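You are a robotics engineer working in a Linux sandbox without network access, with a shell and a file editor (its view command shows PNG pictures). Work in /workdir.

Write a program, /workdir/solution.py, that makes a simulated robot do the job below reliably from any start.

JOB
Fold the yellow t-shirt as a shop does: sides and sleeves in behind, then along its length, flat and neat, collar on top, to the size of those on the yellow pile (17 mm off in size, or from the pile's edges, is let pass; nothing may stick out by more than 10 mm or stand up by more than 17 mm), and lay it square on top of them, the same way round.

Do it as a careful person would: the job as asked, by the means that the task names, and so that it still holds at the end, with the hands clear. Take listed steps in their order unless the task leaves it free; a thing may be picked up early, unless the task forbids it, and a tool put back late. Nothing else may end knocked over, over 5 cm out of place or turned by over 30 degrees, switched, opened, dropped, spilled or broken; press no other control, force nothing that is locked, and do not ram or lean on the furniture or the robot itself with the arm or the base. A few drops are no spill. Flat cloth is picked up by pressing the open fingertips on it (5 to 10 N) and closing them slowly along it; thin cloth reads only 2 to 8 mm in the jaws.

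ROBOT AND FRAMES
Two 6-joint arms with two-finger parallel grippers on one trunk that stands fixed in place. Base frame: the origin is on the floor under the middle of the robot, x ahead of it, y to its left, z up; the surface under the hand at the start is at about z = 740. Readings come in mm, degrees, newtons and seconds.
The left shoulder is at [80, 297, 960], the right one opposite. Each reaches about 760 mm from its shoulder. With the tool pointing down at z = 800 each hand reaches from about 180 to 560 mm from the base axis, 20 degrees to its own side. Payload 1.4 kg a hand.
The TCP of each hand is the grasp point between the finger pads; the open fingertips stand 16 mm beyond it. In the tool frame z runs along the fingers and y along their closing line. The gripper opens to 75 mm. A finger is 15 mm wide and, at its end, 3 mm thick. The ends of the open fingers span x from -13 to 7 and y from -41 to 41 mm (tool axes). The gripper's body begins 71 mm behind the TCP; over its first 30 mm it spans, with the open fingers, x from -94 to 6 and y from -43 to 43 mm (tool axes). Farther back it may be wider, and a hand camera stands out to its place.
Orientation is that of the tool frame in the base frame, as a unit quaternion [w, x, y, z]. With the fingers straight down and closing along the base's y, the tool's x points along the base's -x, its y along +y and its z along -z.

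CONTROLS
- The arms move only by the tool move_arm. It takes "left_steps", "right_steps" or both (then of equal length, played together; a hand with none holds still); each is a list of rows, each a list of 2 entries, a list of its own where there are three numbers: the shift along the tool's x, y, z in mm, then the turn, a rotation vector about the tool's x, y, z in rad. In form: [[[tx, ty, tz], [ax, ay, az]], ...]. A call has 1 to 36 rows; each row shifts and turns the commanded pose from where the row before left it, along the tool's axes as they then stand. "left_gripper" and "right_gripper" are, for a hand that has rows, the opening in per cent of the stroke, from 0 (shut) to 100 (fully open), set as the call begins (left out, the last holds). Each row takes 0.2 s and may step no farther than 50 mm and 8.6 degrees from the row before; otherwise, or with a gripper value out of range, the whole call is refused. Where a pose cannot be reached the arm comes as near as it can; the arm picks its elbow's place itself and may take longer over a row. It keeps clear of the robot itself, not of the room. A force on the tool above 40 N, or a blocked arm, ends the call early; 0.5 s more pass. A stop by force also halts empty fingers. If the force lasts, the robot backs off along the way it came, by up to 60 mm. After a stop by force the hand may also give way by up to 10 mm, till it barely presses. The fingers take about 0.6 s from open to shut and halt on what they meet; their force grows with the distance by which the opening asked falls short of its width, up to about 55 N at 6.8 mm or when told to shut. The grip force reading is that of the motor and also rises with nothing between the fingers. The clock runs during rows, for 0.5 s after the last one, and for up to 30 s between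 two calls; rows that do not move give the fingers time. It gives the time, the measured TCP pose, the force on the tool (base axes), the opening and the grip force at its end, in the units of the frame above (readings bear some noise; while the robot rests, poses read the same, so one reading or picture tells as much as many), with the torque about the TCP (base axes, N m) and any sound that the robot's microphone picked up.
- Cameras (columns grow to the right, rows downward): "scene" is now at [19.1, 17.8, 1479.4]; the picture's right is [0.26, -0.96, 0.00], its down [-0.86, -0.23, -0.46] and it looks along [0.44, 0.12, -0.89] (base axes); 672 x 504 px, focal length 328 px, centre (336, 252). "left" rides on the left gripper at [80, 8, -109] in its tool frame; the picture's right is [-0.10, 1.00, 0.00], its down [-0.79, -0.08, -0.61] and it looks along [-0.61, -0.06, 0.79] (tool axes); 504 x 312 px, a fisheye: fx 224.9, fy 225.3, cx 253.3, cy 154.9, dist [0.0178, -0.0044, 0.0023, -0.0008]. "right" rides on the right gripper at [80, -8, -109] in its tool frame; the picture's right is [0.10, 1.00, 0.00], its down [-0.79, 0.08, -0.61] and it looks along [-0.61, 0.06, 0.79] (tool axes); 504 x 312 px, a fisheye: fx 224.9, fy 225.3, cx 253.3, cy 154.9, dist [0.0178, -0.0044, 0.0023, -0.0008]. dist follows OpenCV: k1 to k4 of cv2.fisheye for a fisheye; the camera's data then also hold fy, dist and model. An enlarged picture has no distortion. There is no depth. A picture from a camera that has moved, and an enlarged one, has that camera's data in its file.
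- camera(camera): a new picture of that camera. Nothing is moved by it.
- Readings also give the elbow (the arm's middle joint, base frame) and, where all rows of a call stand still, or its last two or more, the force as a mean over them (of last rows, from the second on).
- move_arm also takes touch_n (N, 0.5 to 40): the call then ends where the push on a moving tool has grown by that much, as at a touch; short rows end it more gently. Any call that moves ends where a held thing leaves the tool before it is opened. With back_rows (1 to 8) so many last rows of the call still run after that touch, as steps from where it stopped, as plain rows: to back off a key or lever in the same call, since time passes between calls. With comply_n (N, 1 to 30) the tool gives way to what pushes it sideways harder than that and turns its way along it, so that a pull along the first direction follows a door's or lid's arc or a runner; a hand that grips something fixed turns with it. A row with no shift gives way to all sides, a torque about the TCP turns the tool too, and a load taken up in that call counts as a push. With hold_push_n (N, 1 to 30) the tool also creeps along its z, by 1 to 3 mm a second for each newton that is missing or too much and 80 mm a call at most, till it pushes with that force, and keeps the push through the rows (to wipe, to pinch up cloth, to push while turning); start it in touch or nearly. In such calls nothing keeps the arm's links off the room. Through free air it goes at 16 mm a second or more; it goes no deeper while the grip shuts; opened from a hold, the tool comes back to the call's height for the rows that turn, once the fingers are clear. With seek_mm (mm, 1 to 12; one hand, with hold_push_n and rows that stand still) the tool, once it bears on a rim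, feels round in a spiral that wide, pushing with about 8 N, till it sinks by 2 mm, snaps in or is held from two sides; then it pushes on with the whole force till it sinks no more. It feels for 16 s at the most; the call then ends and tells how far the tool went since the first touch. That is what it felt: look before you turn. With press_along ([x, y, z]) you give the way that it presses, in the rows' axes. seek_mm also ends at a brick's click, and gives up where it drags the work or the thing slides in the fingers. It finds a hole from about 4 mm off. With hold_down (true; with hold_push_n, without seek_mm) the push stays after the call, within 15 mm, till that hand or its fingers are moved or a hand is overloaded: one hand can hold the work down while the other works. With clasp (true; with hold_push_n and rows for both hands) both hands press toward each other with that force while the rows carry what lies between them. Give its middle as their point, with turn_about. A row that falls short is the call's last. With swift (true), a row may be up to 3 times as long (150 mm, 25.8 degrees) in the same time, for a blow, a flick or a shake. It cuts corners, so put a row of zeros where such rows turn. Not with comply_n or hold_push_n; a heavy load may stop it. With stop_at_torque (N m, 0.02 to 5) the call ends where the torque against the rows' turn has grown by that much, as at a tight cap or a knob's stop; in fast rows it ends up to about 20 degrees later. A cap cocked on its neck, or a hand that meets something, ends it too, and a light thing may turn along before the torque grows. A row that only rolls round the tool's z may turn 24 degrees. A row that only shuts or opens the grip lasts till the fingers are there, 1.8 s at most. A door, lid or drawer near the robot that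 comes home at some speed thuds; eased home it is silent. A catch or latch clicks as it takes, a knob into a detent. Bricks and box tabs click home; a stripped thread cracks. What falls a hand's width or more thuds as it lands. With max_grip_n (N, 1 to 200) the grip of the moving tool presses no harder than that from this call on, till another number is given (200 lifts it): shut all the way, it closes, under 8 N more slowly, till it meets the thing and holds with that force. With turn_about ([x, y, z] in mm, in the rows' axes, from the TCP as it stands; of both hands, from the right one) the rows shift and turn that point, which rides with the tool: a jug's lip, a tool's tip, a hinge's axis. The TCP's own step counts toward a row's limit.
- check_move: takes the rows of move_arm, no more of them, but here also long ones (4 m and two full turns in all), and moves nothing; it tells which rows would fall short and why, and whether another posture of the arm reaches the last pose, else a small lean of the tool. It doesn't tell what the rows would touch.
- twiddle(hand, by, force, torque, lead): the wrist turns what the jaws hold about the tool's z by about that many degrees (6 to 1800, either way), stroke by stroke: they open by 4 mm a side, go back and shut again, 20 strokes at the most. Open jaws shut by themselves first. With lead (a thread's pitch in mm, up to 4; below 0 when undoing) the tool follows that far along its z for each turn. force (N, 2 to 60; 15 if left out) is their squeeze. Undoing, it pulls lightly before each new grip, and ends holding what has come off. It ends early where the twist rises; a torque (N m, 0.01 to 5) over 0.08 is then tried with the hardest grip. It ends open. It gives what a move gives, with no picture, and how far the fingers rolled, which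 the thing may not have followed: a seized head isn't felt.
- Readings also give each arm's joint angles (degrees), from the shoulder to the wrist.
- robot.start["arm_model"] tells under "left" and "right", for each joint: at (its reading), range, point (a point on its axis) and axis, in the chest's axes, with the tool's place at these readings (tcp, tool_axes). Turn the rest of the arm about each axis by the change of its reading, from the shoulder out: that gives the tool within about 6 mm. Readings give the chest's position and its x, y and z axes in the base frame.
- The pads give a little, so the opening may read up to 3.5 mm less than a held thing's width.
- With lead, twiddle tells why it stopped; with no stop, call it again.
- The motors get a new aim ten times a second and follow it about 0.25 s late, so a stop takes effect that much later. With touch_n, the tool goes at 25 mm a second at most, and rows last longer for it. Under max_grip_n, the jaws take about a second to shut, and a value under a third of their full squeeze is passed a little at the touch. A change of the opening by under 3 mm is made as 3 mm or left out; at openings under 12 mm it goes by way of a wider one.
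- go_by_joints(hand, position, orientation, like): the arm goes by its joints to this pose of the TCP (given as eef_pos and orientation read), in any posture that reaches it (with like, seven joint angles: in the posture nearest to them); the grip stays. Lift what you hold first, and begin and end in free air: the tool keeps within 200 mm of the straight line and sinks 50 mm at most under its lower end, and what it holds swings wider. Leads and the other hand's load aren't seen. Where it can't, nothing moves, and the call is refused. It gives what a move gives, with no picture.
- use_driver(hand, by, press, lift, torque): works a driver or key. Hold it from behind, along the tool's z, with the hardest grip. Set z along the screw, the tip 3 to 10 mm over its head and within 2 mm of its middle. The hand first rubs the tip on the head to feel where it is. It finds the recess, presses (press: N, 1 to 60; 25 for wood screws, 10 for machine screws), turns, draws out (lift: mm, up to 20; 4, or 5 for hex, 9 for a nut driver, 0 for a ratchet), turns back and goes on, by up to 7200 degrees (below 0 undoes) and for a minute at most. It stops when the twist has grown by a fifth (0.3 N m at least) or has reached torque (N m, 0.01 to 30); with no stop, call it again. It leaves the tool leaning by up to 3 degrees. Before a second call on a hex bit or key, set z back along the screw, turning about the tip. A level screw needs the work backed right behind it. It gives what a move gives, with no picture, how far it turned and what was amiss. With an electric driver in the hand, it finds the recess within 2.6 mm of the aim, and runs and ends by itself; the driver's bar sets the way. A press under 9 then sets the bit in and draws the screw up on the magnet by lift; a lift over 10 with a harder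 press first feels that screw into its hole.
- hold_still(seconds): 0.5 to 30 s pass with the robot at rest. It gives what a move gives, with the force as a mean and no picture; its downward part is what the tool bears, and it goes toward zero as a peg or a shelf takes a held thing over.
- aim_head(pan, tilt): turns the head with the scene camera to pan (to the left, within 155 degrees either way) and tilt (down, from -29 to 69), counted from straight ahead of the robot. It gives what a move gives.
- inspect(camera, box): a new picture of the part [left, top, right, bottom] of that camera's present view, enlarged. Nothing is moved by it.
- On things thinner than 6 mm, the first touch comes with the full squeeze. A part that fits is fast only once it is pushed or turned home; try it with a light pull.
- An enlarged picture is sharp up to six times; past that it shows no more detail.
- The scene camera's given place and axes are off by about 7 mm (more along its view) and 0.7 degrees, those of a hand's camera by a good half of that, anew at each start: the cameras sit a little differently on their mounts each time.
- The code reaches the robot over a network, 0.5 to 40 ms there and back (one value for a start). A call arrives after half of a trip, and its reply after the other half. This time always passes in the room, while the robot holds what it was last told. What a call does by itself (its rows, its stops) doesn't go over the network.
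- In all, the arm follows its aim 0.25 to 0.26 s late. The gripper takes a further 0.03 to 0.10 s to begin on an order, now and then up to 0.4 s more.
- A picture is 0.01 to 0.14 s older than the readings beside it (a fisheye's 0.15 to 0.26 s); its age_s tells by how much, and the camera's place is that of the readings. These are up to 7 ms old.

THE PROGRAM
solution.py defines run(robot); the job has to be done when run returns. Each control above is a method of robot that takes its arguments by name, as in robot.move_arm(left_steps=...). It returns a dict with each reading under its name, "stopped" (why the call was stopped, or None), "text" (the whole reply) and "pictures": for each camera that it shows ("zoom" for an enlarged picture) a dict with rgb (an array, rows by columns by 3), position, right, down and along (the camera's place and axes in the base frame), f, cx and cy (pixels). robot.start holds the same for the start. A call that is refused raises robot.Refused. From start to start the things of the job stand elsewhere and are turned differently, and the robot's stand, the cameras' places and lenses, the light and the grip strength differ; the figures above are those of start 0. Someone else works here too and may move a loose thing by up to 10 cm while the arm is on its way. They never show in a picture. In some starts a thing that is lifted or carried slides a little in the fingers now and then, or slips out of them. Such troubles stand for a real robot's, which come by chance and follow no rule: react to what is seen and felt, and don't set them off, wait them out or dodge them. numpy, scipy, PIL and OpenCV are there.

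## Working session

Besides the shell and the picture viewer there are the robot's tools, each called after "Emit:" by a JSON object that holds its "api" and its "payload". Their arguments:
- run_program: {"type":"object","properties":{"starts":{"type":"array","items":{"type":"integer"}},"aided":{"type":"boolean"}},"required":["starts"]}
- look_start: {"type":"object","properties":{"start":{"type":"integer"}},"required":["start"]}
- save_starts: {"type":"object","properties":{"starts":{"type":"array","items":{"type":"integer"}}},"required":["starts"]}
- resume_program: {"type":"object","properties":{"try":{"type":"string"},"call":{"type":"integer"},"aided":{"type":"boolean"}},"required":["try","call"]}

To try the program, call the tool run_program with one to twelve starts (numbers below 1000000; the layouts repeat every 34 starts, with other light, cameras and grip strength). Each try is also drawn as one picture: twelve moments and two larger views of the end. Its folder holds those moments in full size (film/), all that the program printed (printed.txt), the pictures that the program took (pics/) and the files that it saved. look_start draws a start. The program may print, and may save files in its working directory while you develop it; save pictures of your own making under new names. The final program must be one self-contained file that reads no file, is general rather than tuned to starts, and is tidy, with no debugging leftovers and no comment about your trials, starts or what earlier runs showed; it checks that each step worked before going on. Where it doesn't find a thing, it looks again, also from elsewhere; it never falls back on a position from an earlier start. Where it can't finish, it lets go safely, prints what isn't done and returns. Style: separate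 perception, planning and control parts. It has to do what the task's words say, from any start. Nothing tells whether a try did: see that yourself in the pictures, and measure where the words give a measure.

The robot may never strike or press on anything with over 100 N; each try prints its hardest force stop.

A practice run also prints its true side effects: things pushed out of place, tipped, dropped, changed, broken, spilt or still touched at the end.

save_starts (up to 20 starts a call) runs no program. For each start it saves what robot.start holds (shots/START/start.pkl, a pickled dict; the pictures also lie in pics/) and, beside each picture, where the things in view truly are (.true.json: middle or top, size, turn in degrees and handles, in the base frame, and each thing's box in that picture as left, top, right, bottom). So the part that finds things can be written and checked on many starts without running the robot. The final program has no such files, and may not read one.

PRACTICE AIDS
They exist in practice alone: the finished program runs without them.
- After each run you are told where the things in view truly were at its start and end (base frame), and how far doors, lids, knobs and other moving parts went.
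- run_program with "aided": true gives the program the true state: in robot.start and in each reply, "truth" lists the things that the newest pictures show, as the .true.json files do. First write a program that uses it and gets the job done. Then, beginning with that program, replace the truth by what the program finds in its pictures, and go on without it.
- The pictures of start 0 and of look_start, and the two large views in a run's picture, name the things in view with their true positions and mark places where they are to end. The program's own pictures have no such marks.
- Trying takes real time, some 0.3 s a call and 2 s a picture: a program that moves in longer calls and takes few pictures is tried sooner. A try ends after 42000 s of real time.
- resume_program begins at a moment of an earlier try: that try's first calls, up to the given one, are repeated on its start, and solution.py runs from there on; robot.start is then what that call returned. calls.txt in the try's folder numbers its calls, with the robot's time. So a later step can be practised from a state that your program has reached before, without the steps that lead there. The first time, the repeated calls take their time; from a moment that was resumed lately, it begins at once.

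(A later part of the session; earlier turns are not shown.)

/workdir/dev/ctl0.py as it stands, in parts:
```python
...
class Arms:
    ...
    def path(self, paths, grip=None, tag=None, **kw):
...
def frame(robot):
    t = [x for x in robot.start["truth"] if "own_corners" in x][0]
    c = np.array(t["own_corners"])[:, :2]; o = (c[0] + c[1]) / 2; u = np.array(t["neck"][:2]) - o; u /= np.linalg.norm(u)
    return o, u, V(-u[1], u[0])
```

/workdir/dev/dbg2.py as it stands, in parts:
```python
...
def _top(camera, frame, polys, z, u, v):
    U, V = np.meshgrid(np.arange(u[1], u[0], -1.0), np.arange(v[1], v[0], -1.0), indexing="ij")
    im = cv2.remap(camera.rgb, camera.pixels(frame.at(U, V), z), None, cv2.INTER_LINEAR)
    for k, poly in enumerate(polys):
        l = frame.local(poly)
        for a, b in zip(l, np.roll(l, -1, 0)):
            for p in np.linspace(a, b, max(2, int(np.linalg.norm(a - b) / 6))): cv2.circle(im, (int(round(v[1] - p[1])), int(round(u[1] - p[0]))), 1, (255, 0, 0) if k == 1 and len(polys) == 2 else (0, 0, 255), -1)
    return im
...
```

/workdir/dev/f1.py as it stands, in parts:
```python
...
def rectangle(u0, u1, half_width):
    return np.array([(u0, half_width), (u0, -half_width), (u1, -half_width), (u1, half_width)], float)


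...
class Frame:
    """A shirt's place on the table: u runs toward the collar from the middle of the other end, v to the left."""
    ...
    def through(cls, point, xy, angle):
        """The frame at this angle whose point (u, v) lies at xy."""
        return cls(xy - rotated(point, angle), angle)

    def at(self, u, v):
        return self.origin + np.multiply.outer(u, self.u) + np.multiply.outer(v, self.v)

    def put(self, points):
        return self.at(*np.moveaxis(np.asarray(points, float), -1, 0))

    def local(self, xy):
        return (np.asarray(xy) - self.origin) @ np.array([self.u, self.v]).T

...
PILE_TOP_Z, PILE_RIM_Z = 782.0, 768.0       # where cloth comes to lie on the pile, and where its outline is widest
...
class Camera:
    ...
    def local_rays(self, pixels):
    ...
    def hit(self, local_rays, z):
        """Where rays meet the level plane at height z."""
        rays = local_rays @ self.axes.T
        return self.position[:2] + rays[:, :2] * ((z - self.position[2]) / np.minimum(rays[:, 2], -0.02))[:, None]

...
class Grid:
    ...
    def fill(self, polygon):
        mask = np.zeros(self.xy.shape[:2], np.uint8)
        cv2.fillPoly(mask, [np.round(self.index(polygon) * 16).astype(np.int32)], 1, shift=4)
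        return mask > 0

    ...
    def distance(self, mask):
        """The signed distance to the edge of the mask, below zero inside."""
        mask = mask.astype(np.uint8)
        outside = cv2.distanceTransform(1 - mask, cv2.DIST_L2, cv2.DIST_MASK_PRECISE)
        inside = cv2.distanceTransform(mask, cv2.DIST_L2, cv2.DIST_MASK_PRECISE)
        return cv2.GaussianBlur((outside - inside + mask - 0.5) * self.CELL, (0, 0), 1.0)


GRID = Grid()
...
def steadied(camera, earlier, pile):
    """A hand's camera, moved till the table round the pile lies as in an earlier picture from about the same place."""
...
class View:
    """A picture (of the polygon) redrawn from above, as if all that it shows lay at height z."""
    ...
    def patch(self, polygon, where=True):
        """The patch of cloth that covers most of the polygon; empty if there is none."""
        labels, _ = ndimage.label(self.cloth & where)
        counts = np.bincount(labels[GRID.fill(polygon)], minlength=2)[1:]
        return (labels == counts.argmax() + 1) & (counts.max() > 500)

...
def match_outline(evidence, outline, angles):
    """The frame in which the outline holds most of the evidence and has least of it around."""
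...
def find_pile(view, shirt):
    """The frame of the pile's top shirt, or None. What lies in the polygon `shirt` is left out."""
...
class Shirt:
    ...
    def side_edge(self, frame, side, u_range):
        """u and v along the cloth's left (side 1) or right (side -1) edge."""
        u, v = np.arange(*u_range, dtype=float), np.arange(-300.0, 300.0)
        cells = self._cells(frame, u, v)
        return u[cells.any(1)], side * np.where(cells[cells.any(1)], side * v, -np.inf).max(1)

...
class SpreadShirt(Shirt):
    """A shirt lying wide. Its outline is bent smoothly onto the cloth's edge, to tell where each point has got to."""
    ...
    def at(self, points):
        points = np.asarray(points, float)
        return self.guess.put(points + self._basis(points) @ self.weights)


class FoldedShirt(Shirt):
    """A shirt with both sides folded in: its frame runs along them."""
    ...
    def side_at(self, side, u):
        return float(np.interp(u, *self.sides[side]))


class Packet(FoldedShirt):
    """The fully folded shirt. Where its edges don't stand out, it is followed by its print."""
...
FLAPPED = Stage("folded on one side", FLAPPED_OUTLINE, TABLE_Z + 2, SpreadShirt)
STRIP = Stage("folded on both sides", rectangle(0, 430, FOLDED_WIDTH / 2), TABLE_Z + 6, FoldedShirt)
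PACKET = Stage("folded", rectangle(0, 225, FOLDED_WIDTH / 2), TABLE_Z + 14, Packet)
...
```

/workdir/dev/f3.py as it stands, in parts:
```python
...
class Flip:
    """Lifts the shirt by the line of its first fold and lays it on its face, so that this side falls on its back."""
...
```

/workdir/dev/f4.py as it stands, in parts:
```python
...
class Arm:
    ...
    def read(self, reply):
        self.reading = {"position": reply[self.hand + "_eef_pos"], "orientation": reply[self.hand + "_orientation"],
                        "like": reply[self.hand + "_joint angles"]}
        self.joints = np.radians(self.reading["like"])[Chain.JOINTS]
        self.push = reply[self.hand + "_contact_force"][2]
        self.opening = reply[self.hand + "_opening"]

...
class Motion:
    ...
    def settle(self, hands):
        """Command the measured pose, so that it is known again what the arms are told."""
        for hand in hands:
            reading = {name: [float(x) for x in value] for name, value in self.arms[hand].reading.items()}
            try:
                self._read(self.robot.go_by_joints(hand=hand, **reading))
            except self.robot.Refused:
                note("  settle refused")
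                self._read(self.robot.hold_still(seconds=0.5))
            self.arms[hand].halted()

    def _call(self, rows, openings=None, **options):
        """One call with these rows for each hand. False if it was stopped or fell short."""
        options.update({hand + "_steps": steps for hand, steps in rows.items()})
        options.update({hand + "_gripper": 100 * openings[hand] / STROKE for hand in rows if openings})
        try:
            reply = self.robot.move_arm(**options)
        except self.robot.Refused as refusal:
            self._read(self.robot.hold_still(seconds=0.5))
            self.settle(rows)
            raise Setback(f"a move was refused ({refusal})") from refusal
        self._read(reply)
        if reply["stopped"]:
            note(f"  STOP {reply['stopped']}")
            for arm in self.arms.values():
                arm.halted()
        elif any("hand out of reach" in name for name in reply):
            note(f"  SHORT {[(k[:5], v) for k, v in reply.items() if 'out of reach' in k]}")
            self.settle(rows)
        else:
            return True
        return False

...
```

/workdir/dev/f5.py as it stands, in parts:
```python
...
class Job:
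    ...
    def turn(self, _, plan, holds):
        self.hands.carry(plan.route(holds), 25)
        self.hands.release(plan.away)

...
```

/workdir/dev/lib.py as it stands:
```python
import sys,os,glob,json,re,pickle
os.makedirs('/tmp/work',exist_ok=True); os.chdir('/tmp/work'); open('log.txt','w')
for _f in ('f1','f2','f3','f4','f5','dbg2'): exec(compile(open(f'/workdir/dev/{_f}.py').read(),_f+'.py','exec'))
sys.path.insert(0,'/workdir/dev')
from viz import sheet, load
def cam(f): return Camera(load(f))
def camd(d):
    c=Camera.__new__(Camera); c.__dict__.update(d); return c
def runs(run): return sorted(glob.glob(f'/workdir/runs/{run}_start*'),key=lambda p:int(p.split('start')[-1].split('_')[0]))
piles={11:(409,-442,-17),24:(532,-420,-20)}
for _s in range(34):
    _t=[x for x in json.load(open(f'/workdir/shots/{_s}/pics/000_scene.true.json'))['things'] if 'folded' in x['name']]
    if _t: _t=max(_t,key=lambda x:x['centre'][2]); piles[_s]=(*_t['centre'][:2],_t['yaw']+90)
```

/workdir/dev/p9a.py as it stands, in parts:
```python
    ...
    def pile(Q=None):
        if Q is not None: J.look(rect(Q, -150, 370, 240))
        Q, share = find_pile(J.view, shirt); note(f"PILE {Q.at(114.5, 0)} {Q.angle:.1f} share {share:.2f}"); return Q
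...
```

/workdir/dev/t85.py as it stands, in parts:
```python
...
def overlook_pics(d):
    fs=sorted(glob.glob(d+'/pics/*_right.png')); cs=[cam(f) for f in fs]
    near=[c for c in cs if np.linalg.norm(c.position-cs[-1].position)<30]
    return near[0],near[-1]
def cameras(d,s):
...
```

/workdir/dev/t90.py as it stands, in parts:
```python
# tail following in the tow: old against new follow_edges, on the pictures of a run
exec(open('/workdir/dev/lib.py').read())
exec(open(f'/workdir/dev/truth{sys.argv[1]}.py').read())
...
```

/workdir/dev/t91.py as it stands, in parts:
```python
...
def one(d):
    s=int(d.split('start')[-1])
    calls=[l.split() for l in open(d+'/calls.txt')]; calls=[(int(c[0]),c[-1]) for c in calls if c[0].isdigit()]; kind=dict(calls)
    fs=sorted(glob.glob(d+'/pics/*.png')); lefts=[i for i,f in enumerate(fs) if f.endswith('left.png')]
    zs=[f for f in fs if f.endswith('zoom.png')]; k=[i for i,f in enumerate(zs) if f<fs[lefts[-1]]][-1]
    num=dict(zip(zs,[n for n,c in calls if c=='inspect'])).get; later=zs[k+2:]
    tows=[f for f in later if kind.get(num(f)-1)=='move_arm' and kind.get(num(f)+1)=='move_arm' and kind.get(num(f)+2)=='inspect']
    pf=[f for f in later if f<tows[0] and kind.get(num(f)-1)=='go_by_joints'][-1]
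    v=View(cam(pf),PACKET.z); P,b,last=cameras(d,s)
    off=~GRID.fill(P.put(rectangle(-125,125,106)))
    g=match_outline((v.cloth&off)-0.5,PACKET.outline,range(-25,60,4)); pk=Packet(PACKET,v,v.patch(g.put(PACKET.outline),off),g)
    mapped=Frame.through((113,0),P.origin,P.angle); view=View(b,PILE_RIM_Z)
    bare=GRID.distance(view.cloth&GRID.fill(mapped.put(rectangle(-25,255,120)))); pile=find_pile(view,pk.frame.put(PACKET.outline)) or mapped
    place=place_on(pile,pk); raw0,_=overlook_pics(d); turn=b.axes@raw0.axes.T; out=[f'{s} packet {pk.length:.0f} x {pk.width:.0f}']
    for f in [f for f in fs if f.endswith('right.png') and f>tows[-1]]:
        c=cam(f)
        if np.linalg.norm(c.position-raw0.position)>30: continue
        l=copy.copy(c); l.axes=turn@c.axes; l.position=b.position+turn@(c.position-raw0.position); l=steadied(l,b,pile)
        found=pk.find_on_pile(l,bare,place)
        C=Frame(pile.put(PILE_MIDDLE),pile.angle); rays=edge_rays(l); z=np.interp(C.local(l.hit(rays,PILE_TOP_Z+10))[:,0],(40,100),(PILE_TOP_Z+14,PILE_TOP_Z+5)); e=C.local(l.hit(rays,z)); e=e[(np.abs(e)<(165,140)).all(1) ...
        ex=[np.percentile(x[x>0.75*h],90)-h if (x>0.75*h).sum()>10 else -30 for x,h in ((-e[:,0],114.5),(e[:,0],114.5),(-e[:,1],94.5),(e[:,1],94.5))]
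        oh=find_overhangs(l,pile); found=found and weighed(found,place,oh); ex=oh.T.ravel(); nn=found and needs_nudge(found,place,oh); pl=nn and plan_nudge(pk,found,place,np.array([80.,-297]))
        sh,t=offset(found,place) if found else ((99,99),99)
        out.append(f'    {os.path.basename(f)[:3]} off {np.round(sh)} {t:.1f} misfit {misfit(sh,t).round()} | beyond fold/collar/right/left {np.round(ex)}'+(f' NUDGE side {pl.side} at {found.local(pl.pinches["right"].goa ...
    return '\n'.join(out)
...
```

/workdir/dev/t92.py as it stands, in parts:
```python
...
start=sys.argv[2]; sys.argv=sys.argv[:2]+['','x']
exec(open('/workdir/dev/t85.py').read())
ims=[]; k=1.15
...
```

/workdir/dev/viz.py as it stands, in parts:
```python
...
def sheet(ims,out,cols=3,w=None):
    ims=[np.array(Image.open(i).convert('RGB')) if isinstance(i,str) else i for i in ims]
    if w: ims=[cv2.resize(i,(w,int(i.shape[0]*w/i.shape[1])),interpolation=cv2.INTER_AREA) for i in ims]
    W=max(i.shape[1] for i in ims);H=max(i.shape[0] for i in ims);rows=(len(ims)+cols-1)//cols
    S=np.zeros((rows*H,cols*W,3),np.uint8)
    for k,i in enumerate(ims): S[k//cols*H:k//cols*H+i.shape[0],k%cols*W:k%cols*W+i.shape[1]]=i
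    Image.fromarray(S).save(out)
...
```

View /tmp/c.png

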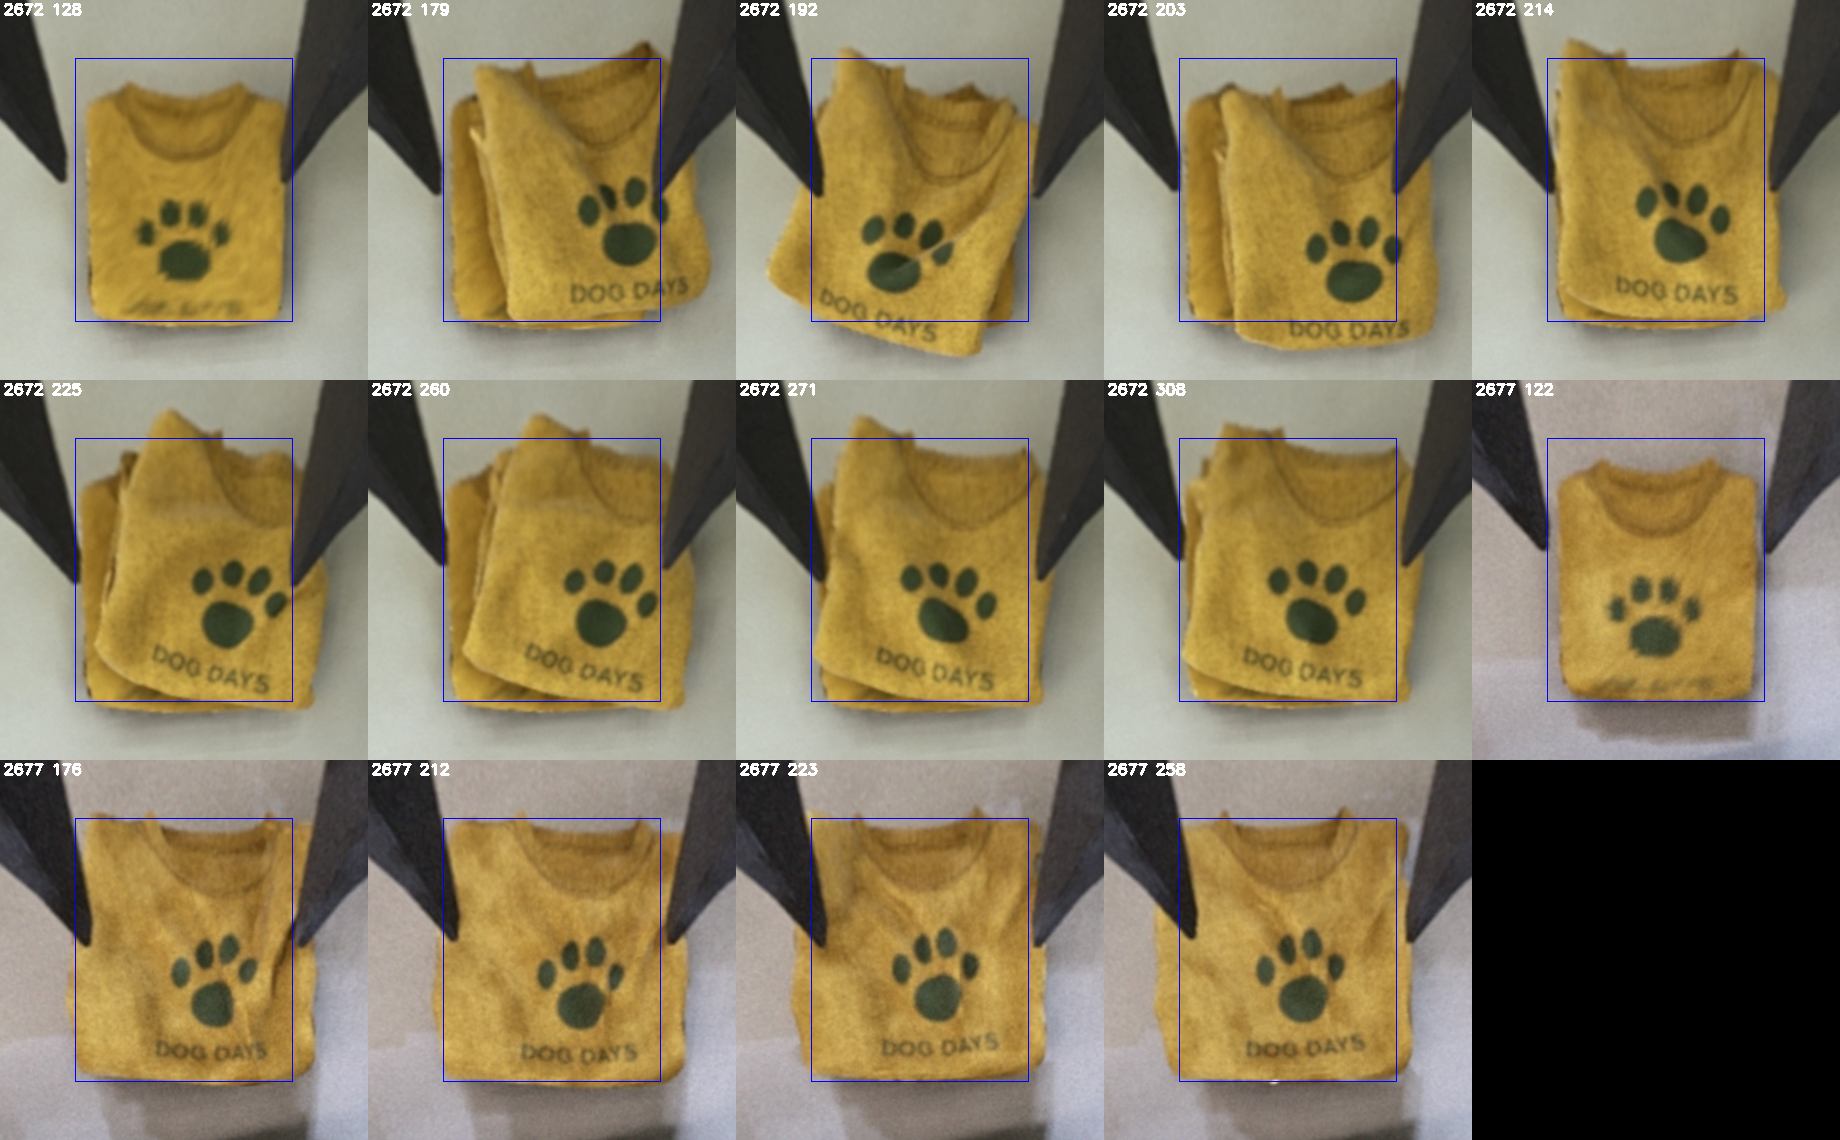

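View /tmp/a.png

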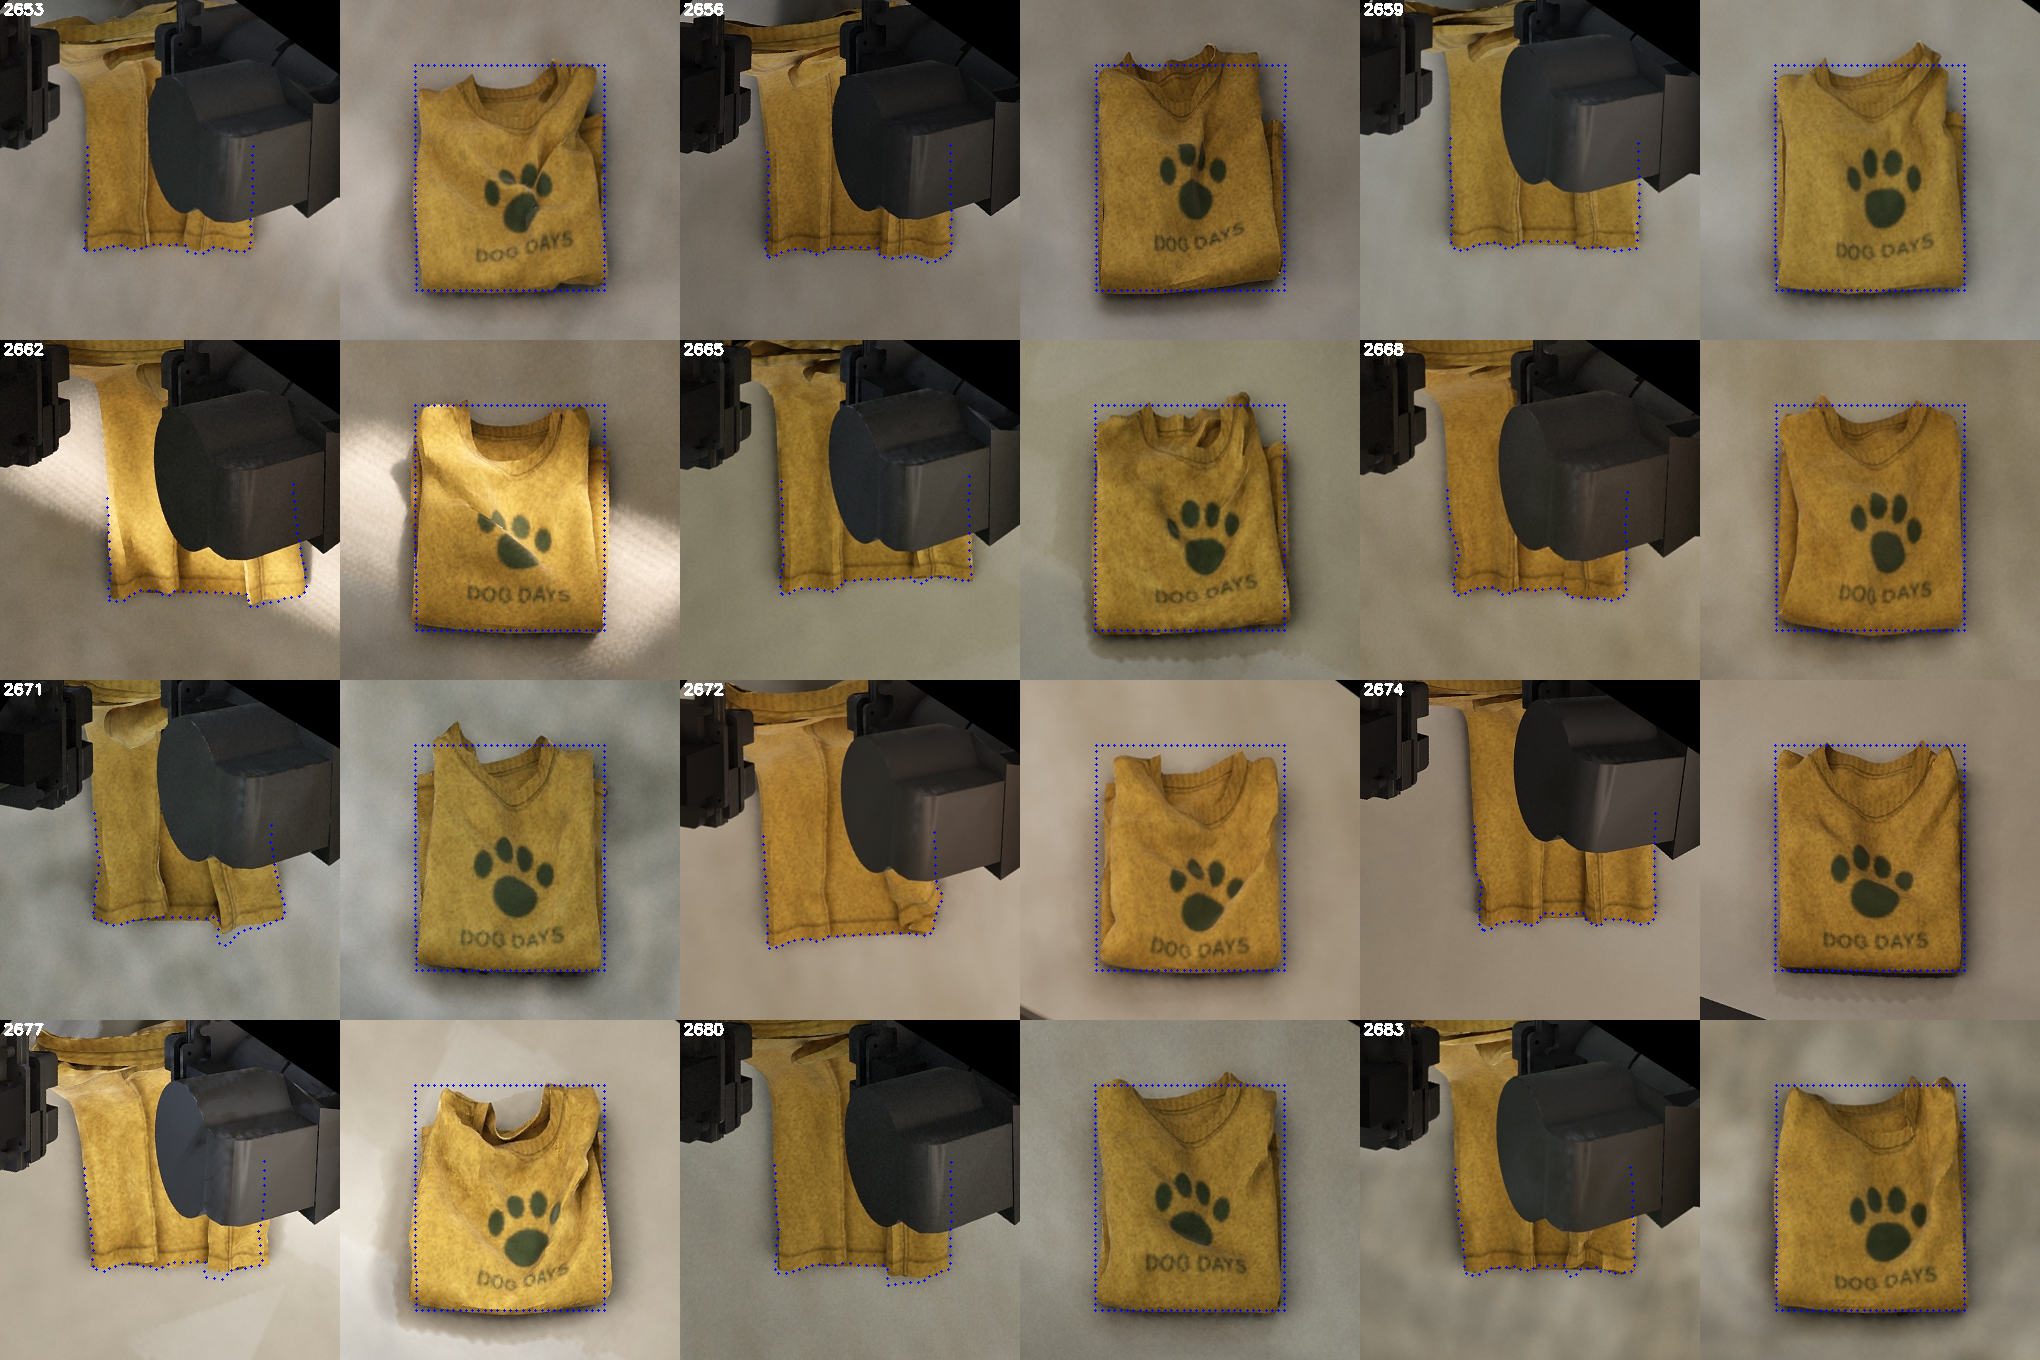

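```bash
cd /workdir/dev; cat > t93.py <<'E'
# flapped shirt and strip of every start, from above
exec(open('/workdir/dev/lib.py').read())
ims=[]
def centre(c,z): return c.hit(c.local_rays(np.array([[c.rgb.shape[1]/2,c.rgb.shape[0]/2]])),z)[0]
for d in runs(sys.argv[1]):
    s=int(d.split('start')[-1])
    fs=sorted(glob.glob(d+'/pics/*.png')); lefts=[i for i,f in enumerate(fs) if f.endswith('left.png')]
    zs=[f for f in fs if f.endswith('zoom.png')]; k=[i for i,f in enumerate(zs) if f<fs[lefts[-1]]][-1]
    c=cam(zs[k-1]); v=View(c,STRIP.z); g=Frame.through((215,0),centre(c,STRIP.z),-135); strip=FoldedShirt(STRIP,v,v.patch(g.put(STRIP.outline)),g)
    for f in zs[k-4],zs[k-1]:
        im=_top(cam(f),strip.frame,[],744,(-30,470),(-290,130) if f==zs[k-4] else (-130,130)); cv2.putText(im,str(s),(3,14),0,.5,(255,255,255),2); ims.append(im)
    ims[-2:]=[np.hstack(ims[-2:])]
    print(s,[round(strip.side_at(1,u)-strip.side_at(-1,u)) for u in range(20,400,40)])
sheet(ims,'/tmp/a.png',3)
E
python3 t93.py 039
```

```text
2653 [165, 163, 166, 170, 173, 174, 173, 175, 177, 183]
2656 [184, 182, 184, 184, 179, 174, 169, 169, 169, 170]
2659 [187, 188, 189, 186, 182, 180, 177, 175, 175, 179]
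2662 [195, 189, 187, 186, 186, 185, 182, 181, 183, 188]
2665 [187, 187, 188, 186, 186, 185, 181, 183, 179, 174]
2668 [170, 174, 180, 180, 180, 180, 178, 178, 180, 179]
2671 [190, 176, 177, 180, 180, 179, 175, 172, 168, 165]
2672 [168, 171, 171, 172, 172, 171, 169, 169, 174, 178]
2674 [176, 179, 181, 181, 181, 180, 178, 177, 184, 187]
2677 [169, 175, 180, 184, 185, 181, 179, 179, 181, 183]
2680 [173, 175, 176, 178, 179, 180, 178, 181, 187, 185]
2683 [170, 174, 175, 178, 181, 181, 178, 178, 175, 177]
```

View /tmp/a.png

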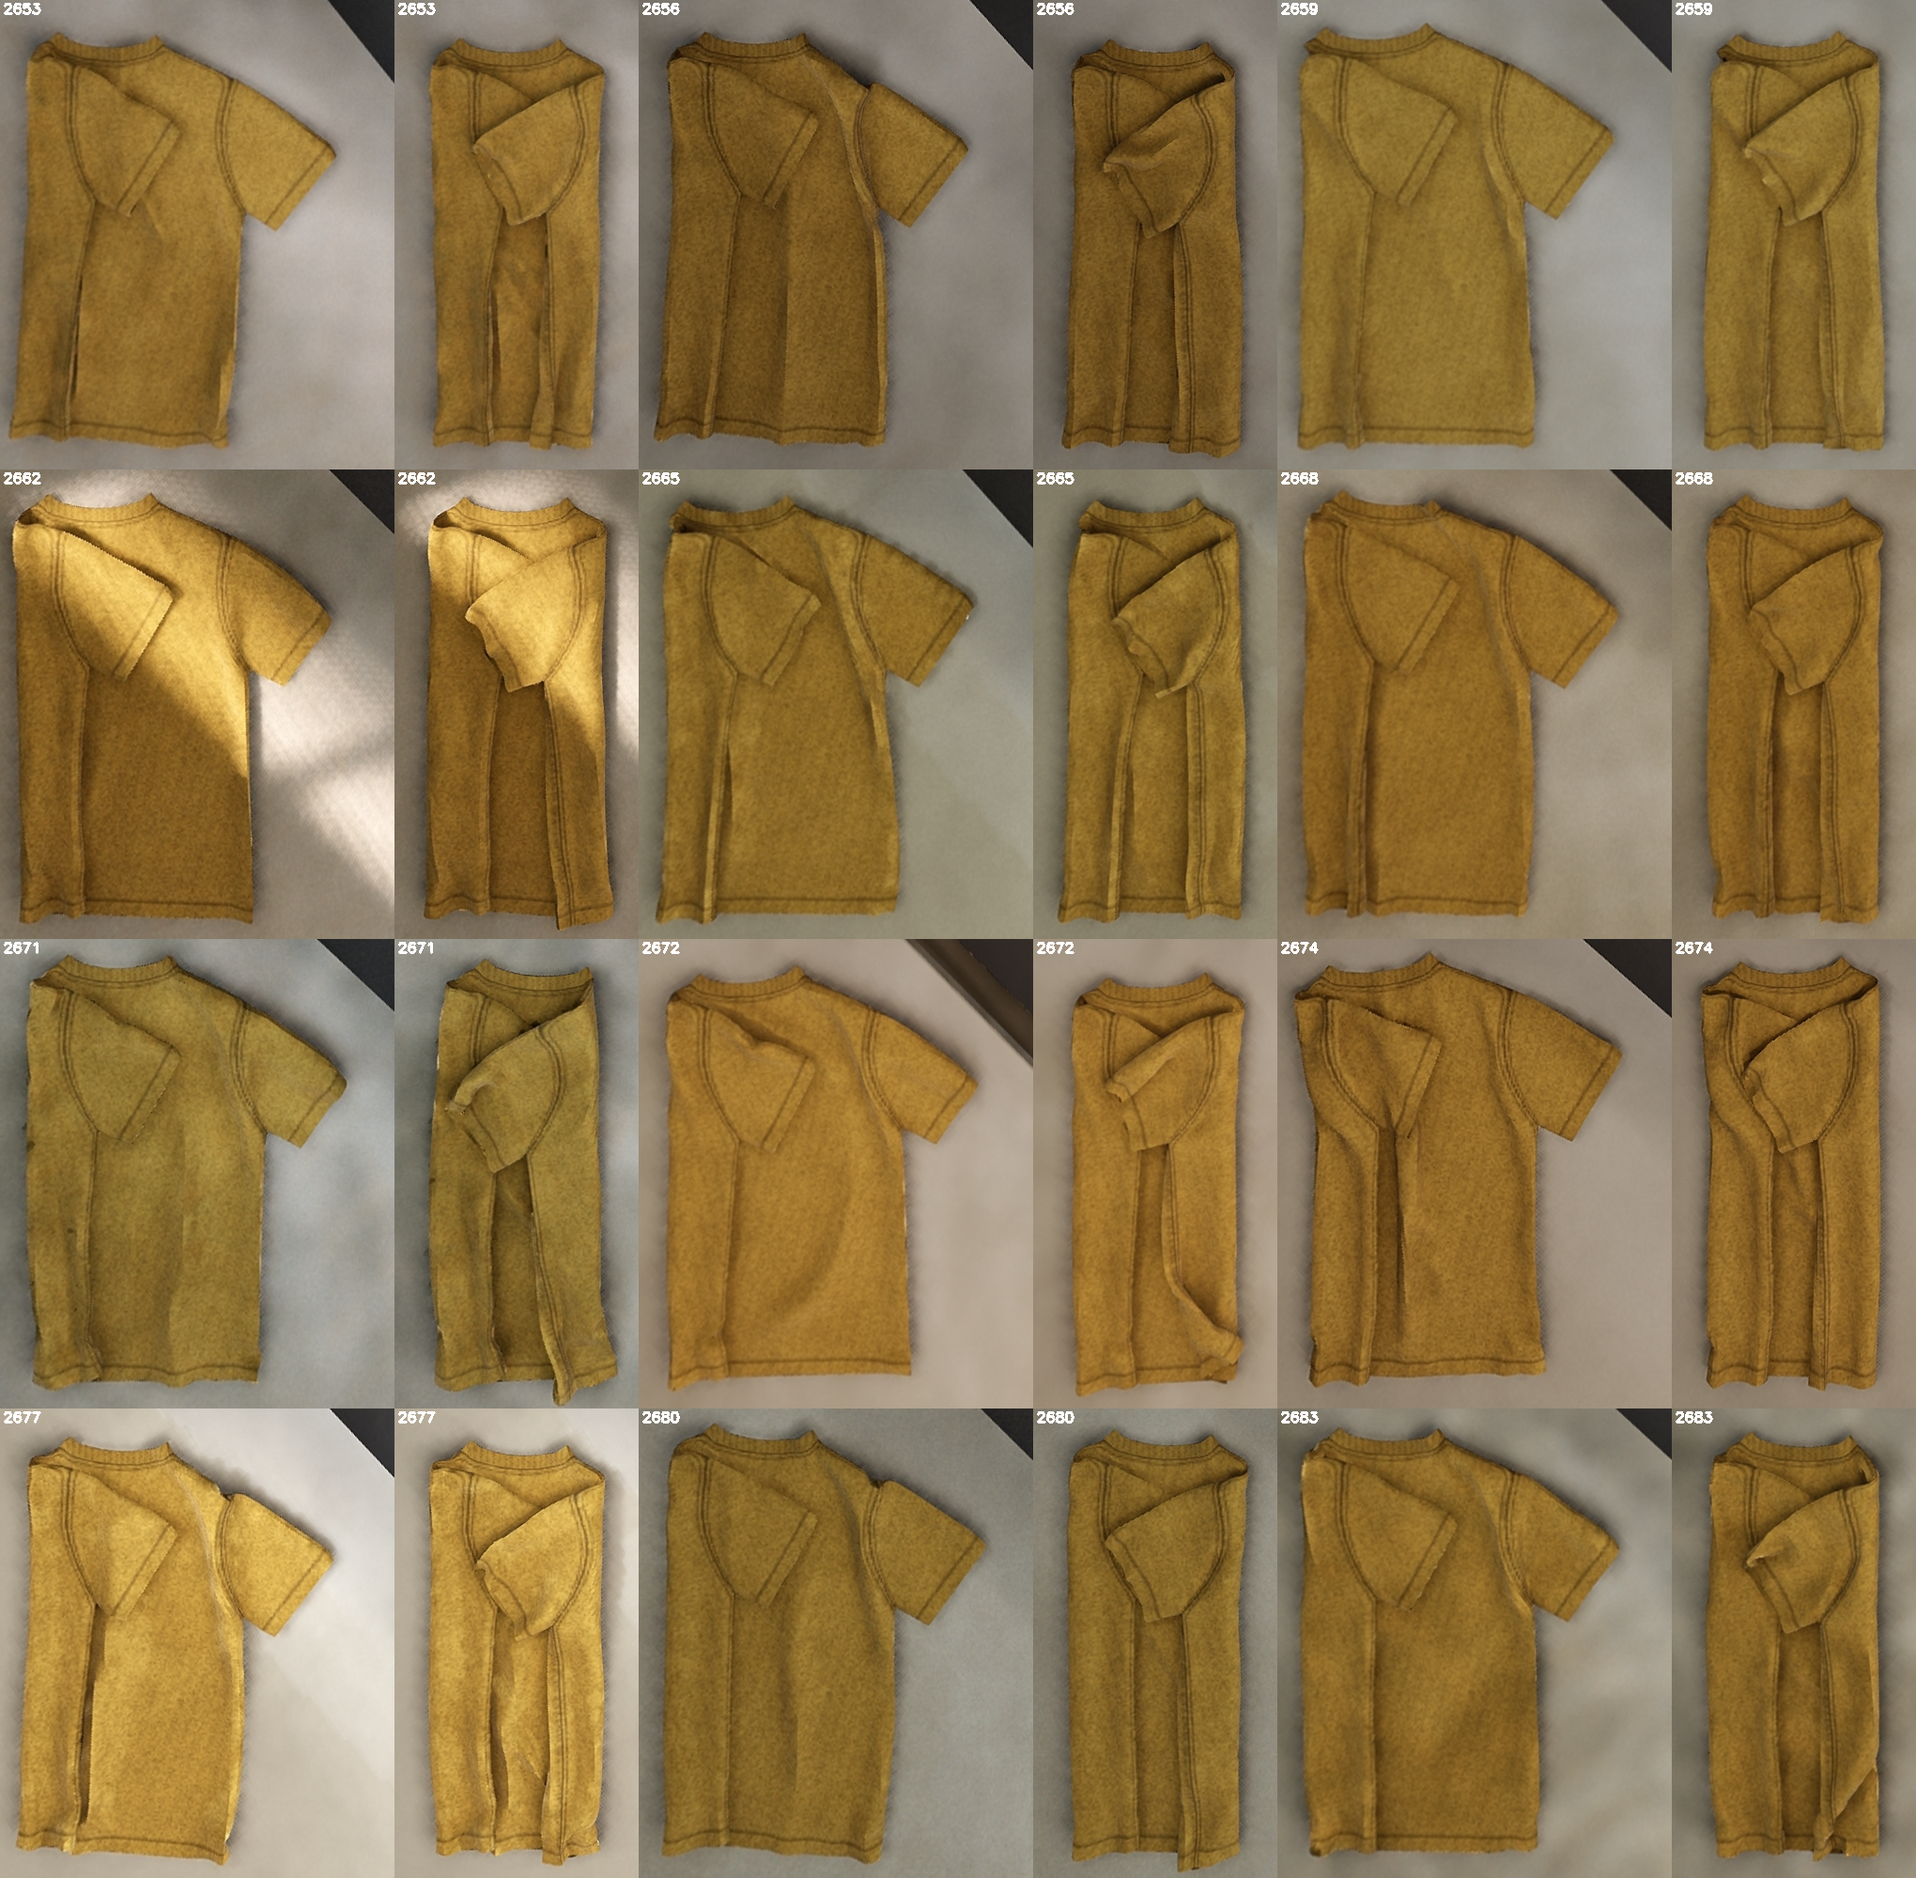

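```bash
cd /workdir/dev; for i in 1 2 3 4 5; do cp f$i.py f${i}_039.py; done; cat > t94.py <<'E'
# slack of the flapped shirt against the final width
exec(open('/workdir/dev/lib.py').read())
from multiprocessing import Pool
FINAL={2618:205,2621:194,2624:199,2627:193,2630:193,2633:200,2636:207,2639:198,2642:200,2645:190,2648:200,2651:189,2653:203,2656:188,2659:192,2662:189,2665:203,2668:196,2671:192,2672:187,2674:193,2677:219,2680:189,2683:197}
def centre(c,z): return c.hit(c.local_rays(np.array([[c.rgb.shape[1]/2,c.rgb.shape[0]/2]])),z)[0]
def one(d):
    s=int(d.split('start')[-1])
    fs=sorted(glob.glob(d+'/pics/*.png')); lefts=[i for i,f in enumerate(fs) if f.endswith('left.png')]
    zs=[f for f in fs if f.endswith('zoom.png')]; k=[i for i,f in enumerate(zs) if f<fs[lefts[-1]]][-1]
    c=cam(zs[k-1]); v=View(c,STRIP.z); g=Frame.through((215,0),centre(c,STRIP.z),-135); strip=FoldedShirt(STRIP,v,v.patch(g.put(STRIP.outline)),g)
    v=View(cam(zs[k-4]),FLAPPED.z); sh=SpreadShirt(FLAPPED,v,v.patch(Flip.end.put(FLAPPED.outline)),Flip.end)
    w=lambda a,b:np.median(sh.side_edge(sh.frame,1,(a,b))[1])-np.median(sh.side_edge(sh.frame,-1,(a,b))[1])
    sl=sh.frame.local(sh.at((322,96)))[1]-sh.frame.local(sh.at((322,-251)))[1]
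    return s,w(10,60),w(60,150),w(150,215),sl,np.median([strip.side_at(1,u)-strip.side_at(-1,u) for u in range(120,330,10)]),FINAL[s]-3*(s<2652)
with Pool(2) as p: R=np.array(p.map(one,runs('038')+runs('039')))
np.set_printoptions(suppress=True); print(R.round()); y=R[:,-1]; print('sd',y.std(),'mean',y.mean())
for name,X in (('hem',R[:,1]),('mid',R[:,2]),('chest',R[:,3]),('sleeve',R[:,4]),('strip',R[:,5]),('body',R[:,1:4].mean(1)),('midchest',R[:,2:4].mean(1))):
    f=np.polyfit(X,y,1); print(name,'mean',X.mean().round(1),'slope',f[0].round(2),'res',(y-np.polyval(f,X)).std().round(1),'strip slope',np.polyfit(X,R[:,5],1)[0].round(2))
E
python3 t94.py
cat > t95.py <<'E'
# angle of the lettering in the overlook's pictures
import sys
runs_=sys.argv[1].split(','); sys.argv=[sys.argv[0],runs_[0],'','x']
exec(open('/workdir/dev/t85.py').read())
ALL={}
for r in runs_: exec(open(f'/workdir/dev/truth{r}.py').read()); ALL.update(END)
END=ALL
from multiprocessing import Pool
def one(d):
    s=int(d.split('start')[-1])
    calls=[l.split() for l in open(d+'/calls.txt')]; calls=[(int(c[0]),c[-1]) for c in calls if c[0].isdigit()]; kind=dict(calls)
    fs=sorted(glob.glob(d+'/pics/*.png')); lefts=[i for i,f in enumerate(fs) if f.endswith('left.png')]
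    zs=[f for f in fs if f.endswith('zoom.png')]; k=[i for i,f in enumerate(zs) if f<fs[lefts[-1]]][-1]
    num=dict(zip(zs,[n for n,c in calls if c=='inspect'])).get; later=zs[k+2:]
    tows=[f for f in later if kind.get(num(f)-1)=='move_arm' and kind.get(num(f)+1)=='move_arm' and kind.get(num(f)+2)=='inspect']
    pf=[f for f in later if f<tows[0] and kind.get(num(f)-1)=='go_by_joints'][-1]
    v=View(cam(pf),PACKET.z); P,b,last=cameras(d,s)
    off=~GRID.fill(P.put(rectangle(-125,125,106)))
    g=match_outline((v.cloth&off)-0.5,PACKET.outline,range(-25,60,4)); mask=v.patch(g.put(PACKET.outline),off); pk=Packet(PACKET,v,mask,g)
    mapped=Frame.through((113,0),P.origin,P.angle); view=View(b,PILE_RIM_Z)
    bare=GRID.distance(view.cloth&GRID.fill(mapped.put(rectangle(-25,255,120)))); pile=find_pile(view,pk.frame.put(PACKET.outline)) or mapped
    raw0,_=overlook_pics(d); turn=b.axes@raw0.axes.T; cams=[]
    for f in [f for f in fs if f.endswith('right.png') and f>tows[-1]]:
        c=cam(f)
        if np.linalg.norm(c.position-raw0.position)>30: continue
        l=copy.copy(c); l.axes=turn@c.axes; l.position=b.position+turn@(c.position-raw0.position); cams.append((os.path.basename(f)[:3],steadied(l,b,pile).__dict__))
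    pickle.dump(dict(s=s,pf=pf,mask=mask,g=(g.origin,g.angle),bare=bare,pile=(pile.origin,pile.angle),cams=cams),open(f'/tmp/work/sv{s}.pkl','wb'))
with Pool(2) as p: p.map(one,sum((runs(r) for r in runs_),[]))
E
time python3 t95.py 038,039
```

```text
[[2618.  246.  242.  240.  318.  184.  202.]
 [2621.  237.  242.  236.  319.  176.  191.]
 [2624.  242.  245.  244.  330.  189.  196.]
 [2627.  242.  243.  243.  324.  179.  190.]
 [2630.  246.  245.  240.  324.  180.  190.]
 [2633.  245.  245.  244.  332.  180.  197.]
 [2636.  238.  234.  233.  314.  181.  204.]
 [2639.  224.  230.  232.  310.  174.  195.]
 [2642.  252.  255.  252.  330.  186.  197.]
 [2645.  240.  237.  237.  323.  182.  187.]
 [2648.  245.  239.  227.  313.  168.  197.]
 [2651.  228.  234.  236.  318.  172.  186.]
 [2653.  226.  228.  228.  319.  173.  203.]
 [2656.  240.  237.  230.  306.  174.  188.]
 [2659.  247.  244.  239.  322.  180.  192.]
 [2662.  244.  243.  243.  330.  185.  189.]
 [2665.  250.  246.  235.  320.  185.  203.]
 [2668.  232.  244.  243.  324.  179.  196.]
 [2671.  236.  243.  248.  334.  178.  192.]
 [2672.  253.  253.  251.  320.  171.  187.]
 [2674.  243.  238.  235.  326.  180.  193.]
 [2677.  226.  234.  232.  314.  181.  219.]
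 [2680.  232.  242.  243.  329.  179.  189.]
 [2683.  241.  248.  248.  328.  179.  197.]]
sd 7.274384280931732 mean 195.0
hem mean 239.8 slope -0.2 res 7.1 strip slope 0.2
mid mean 241.3 slope -0.27 res 7.1 strip slope 0.29
chest mean 239.1 slope -0.33 res 6.9 strip slope 0.28
sleeve mean 321.9 slope -0.23 res 7.1 strip slope 0.36
strip mean 179.0 slope 0.36 res 7.1 strip slope 1.0
body mean 240.1 slope -0.33 res 7.0 strip slope 0.32
midchest mean 240.2 slope -0.33 res 7.0 strip slope 0.31
real	1m11.958s
user	2m16.843s
sys	0m1.836s
```

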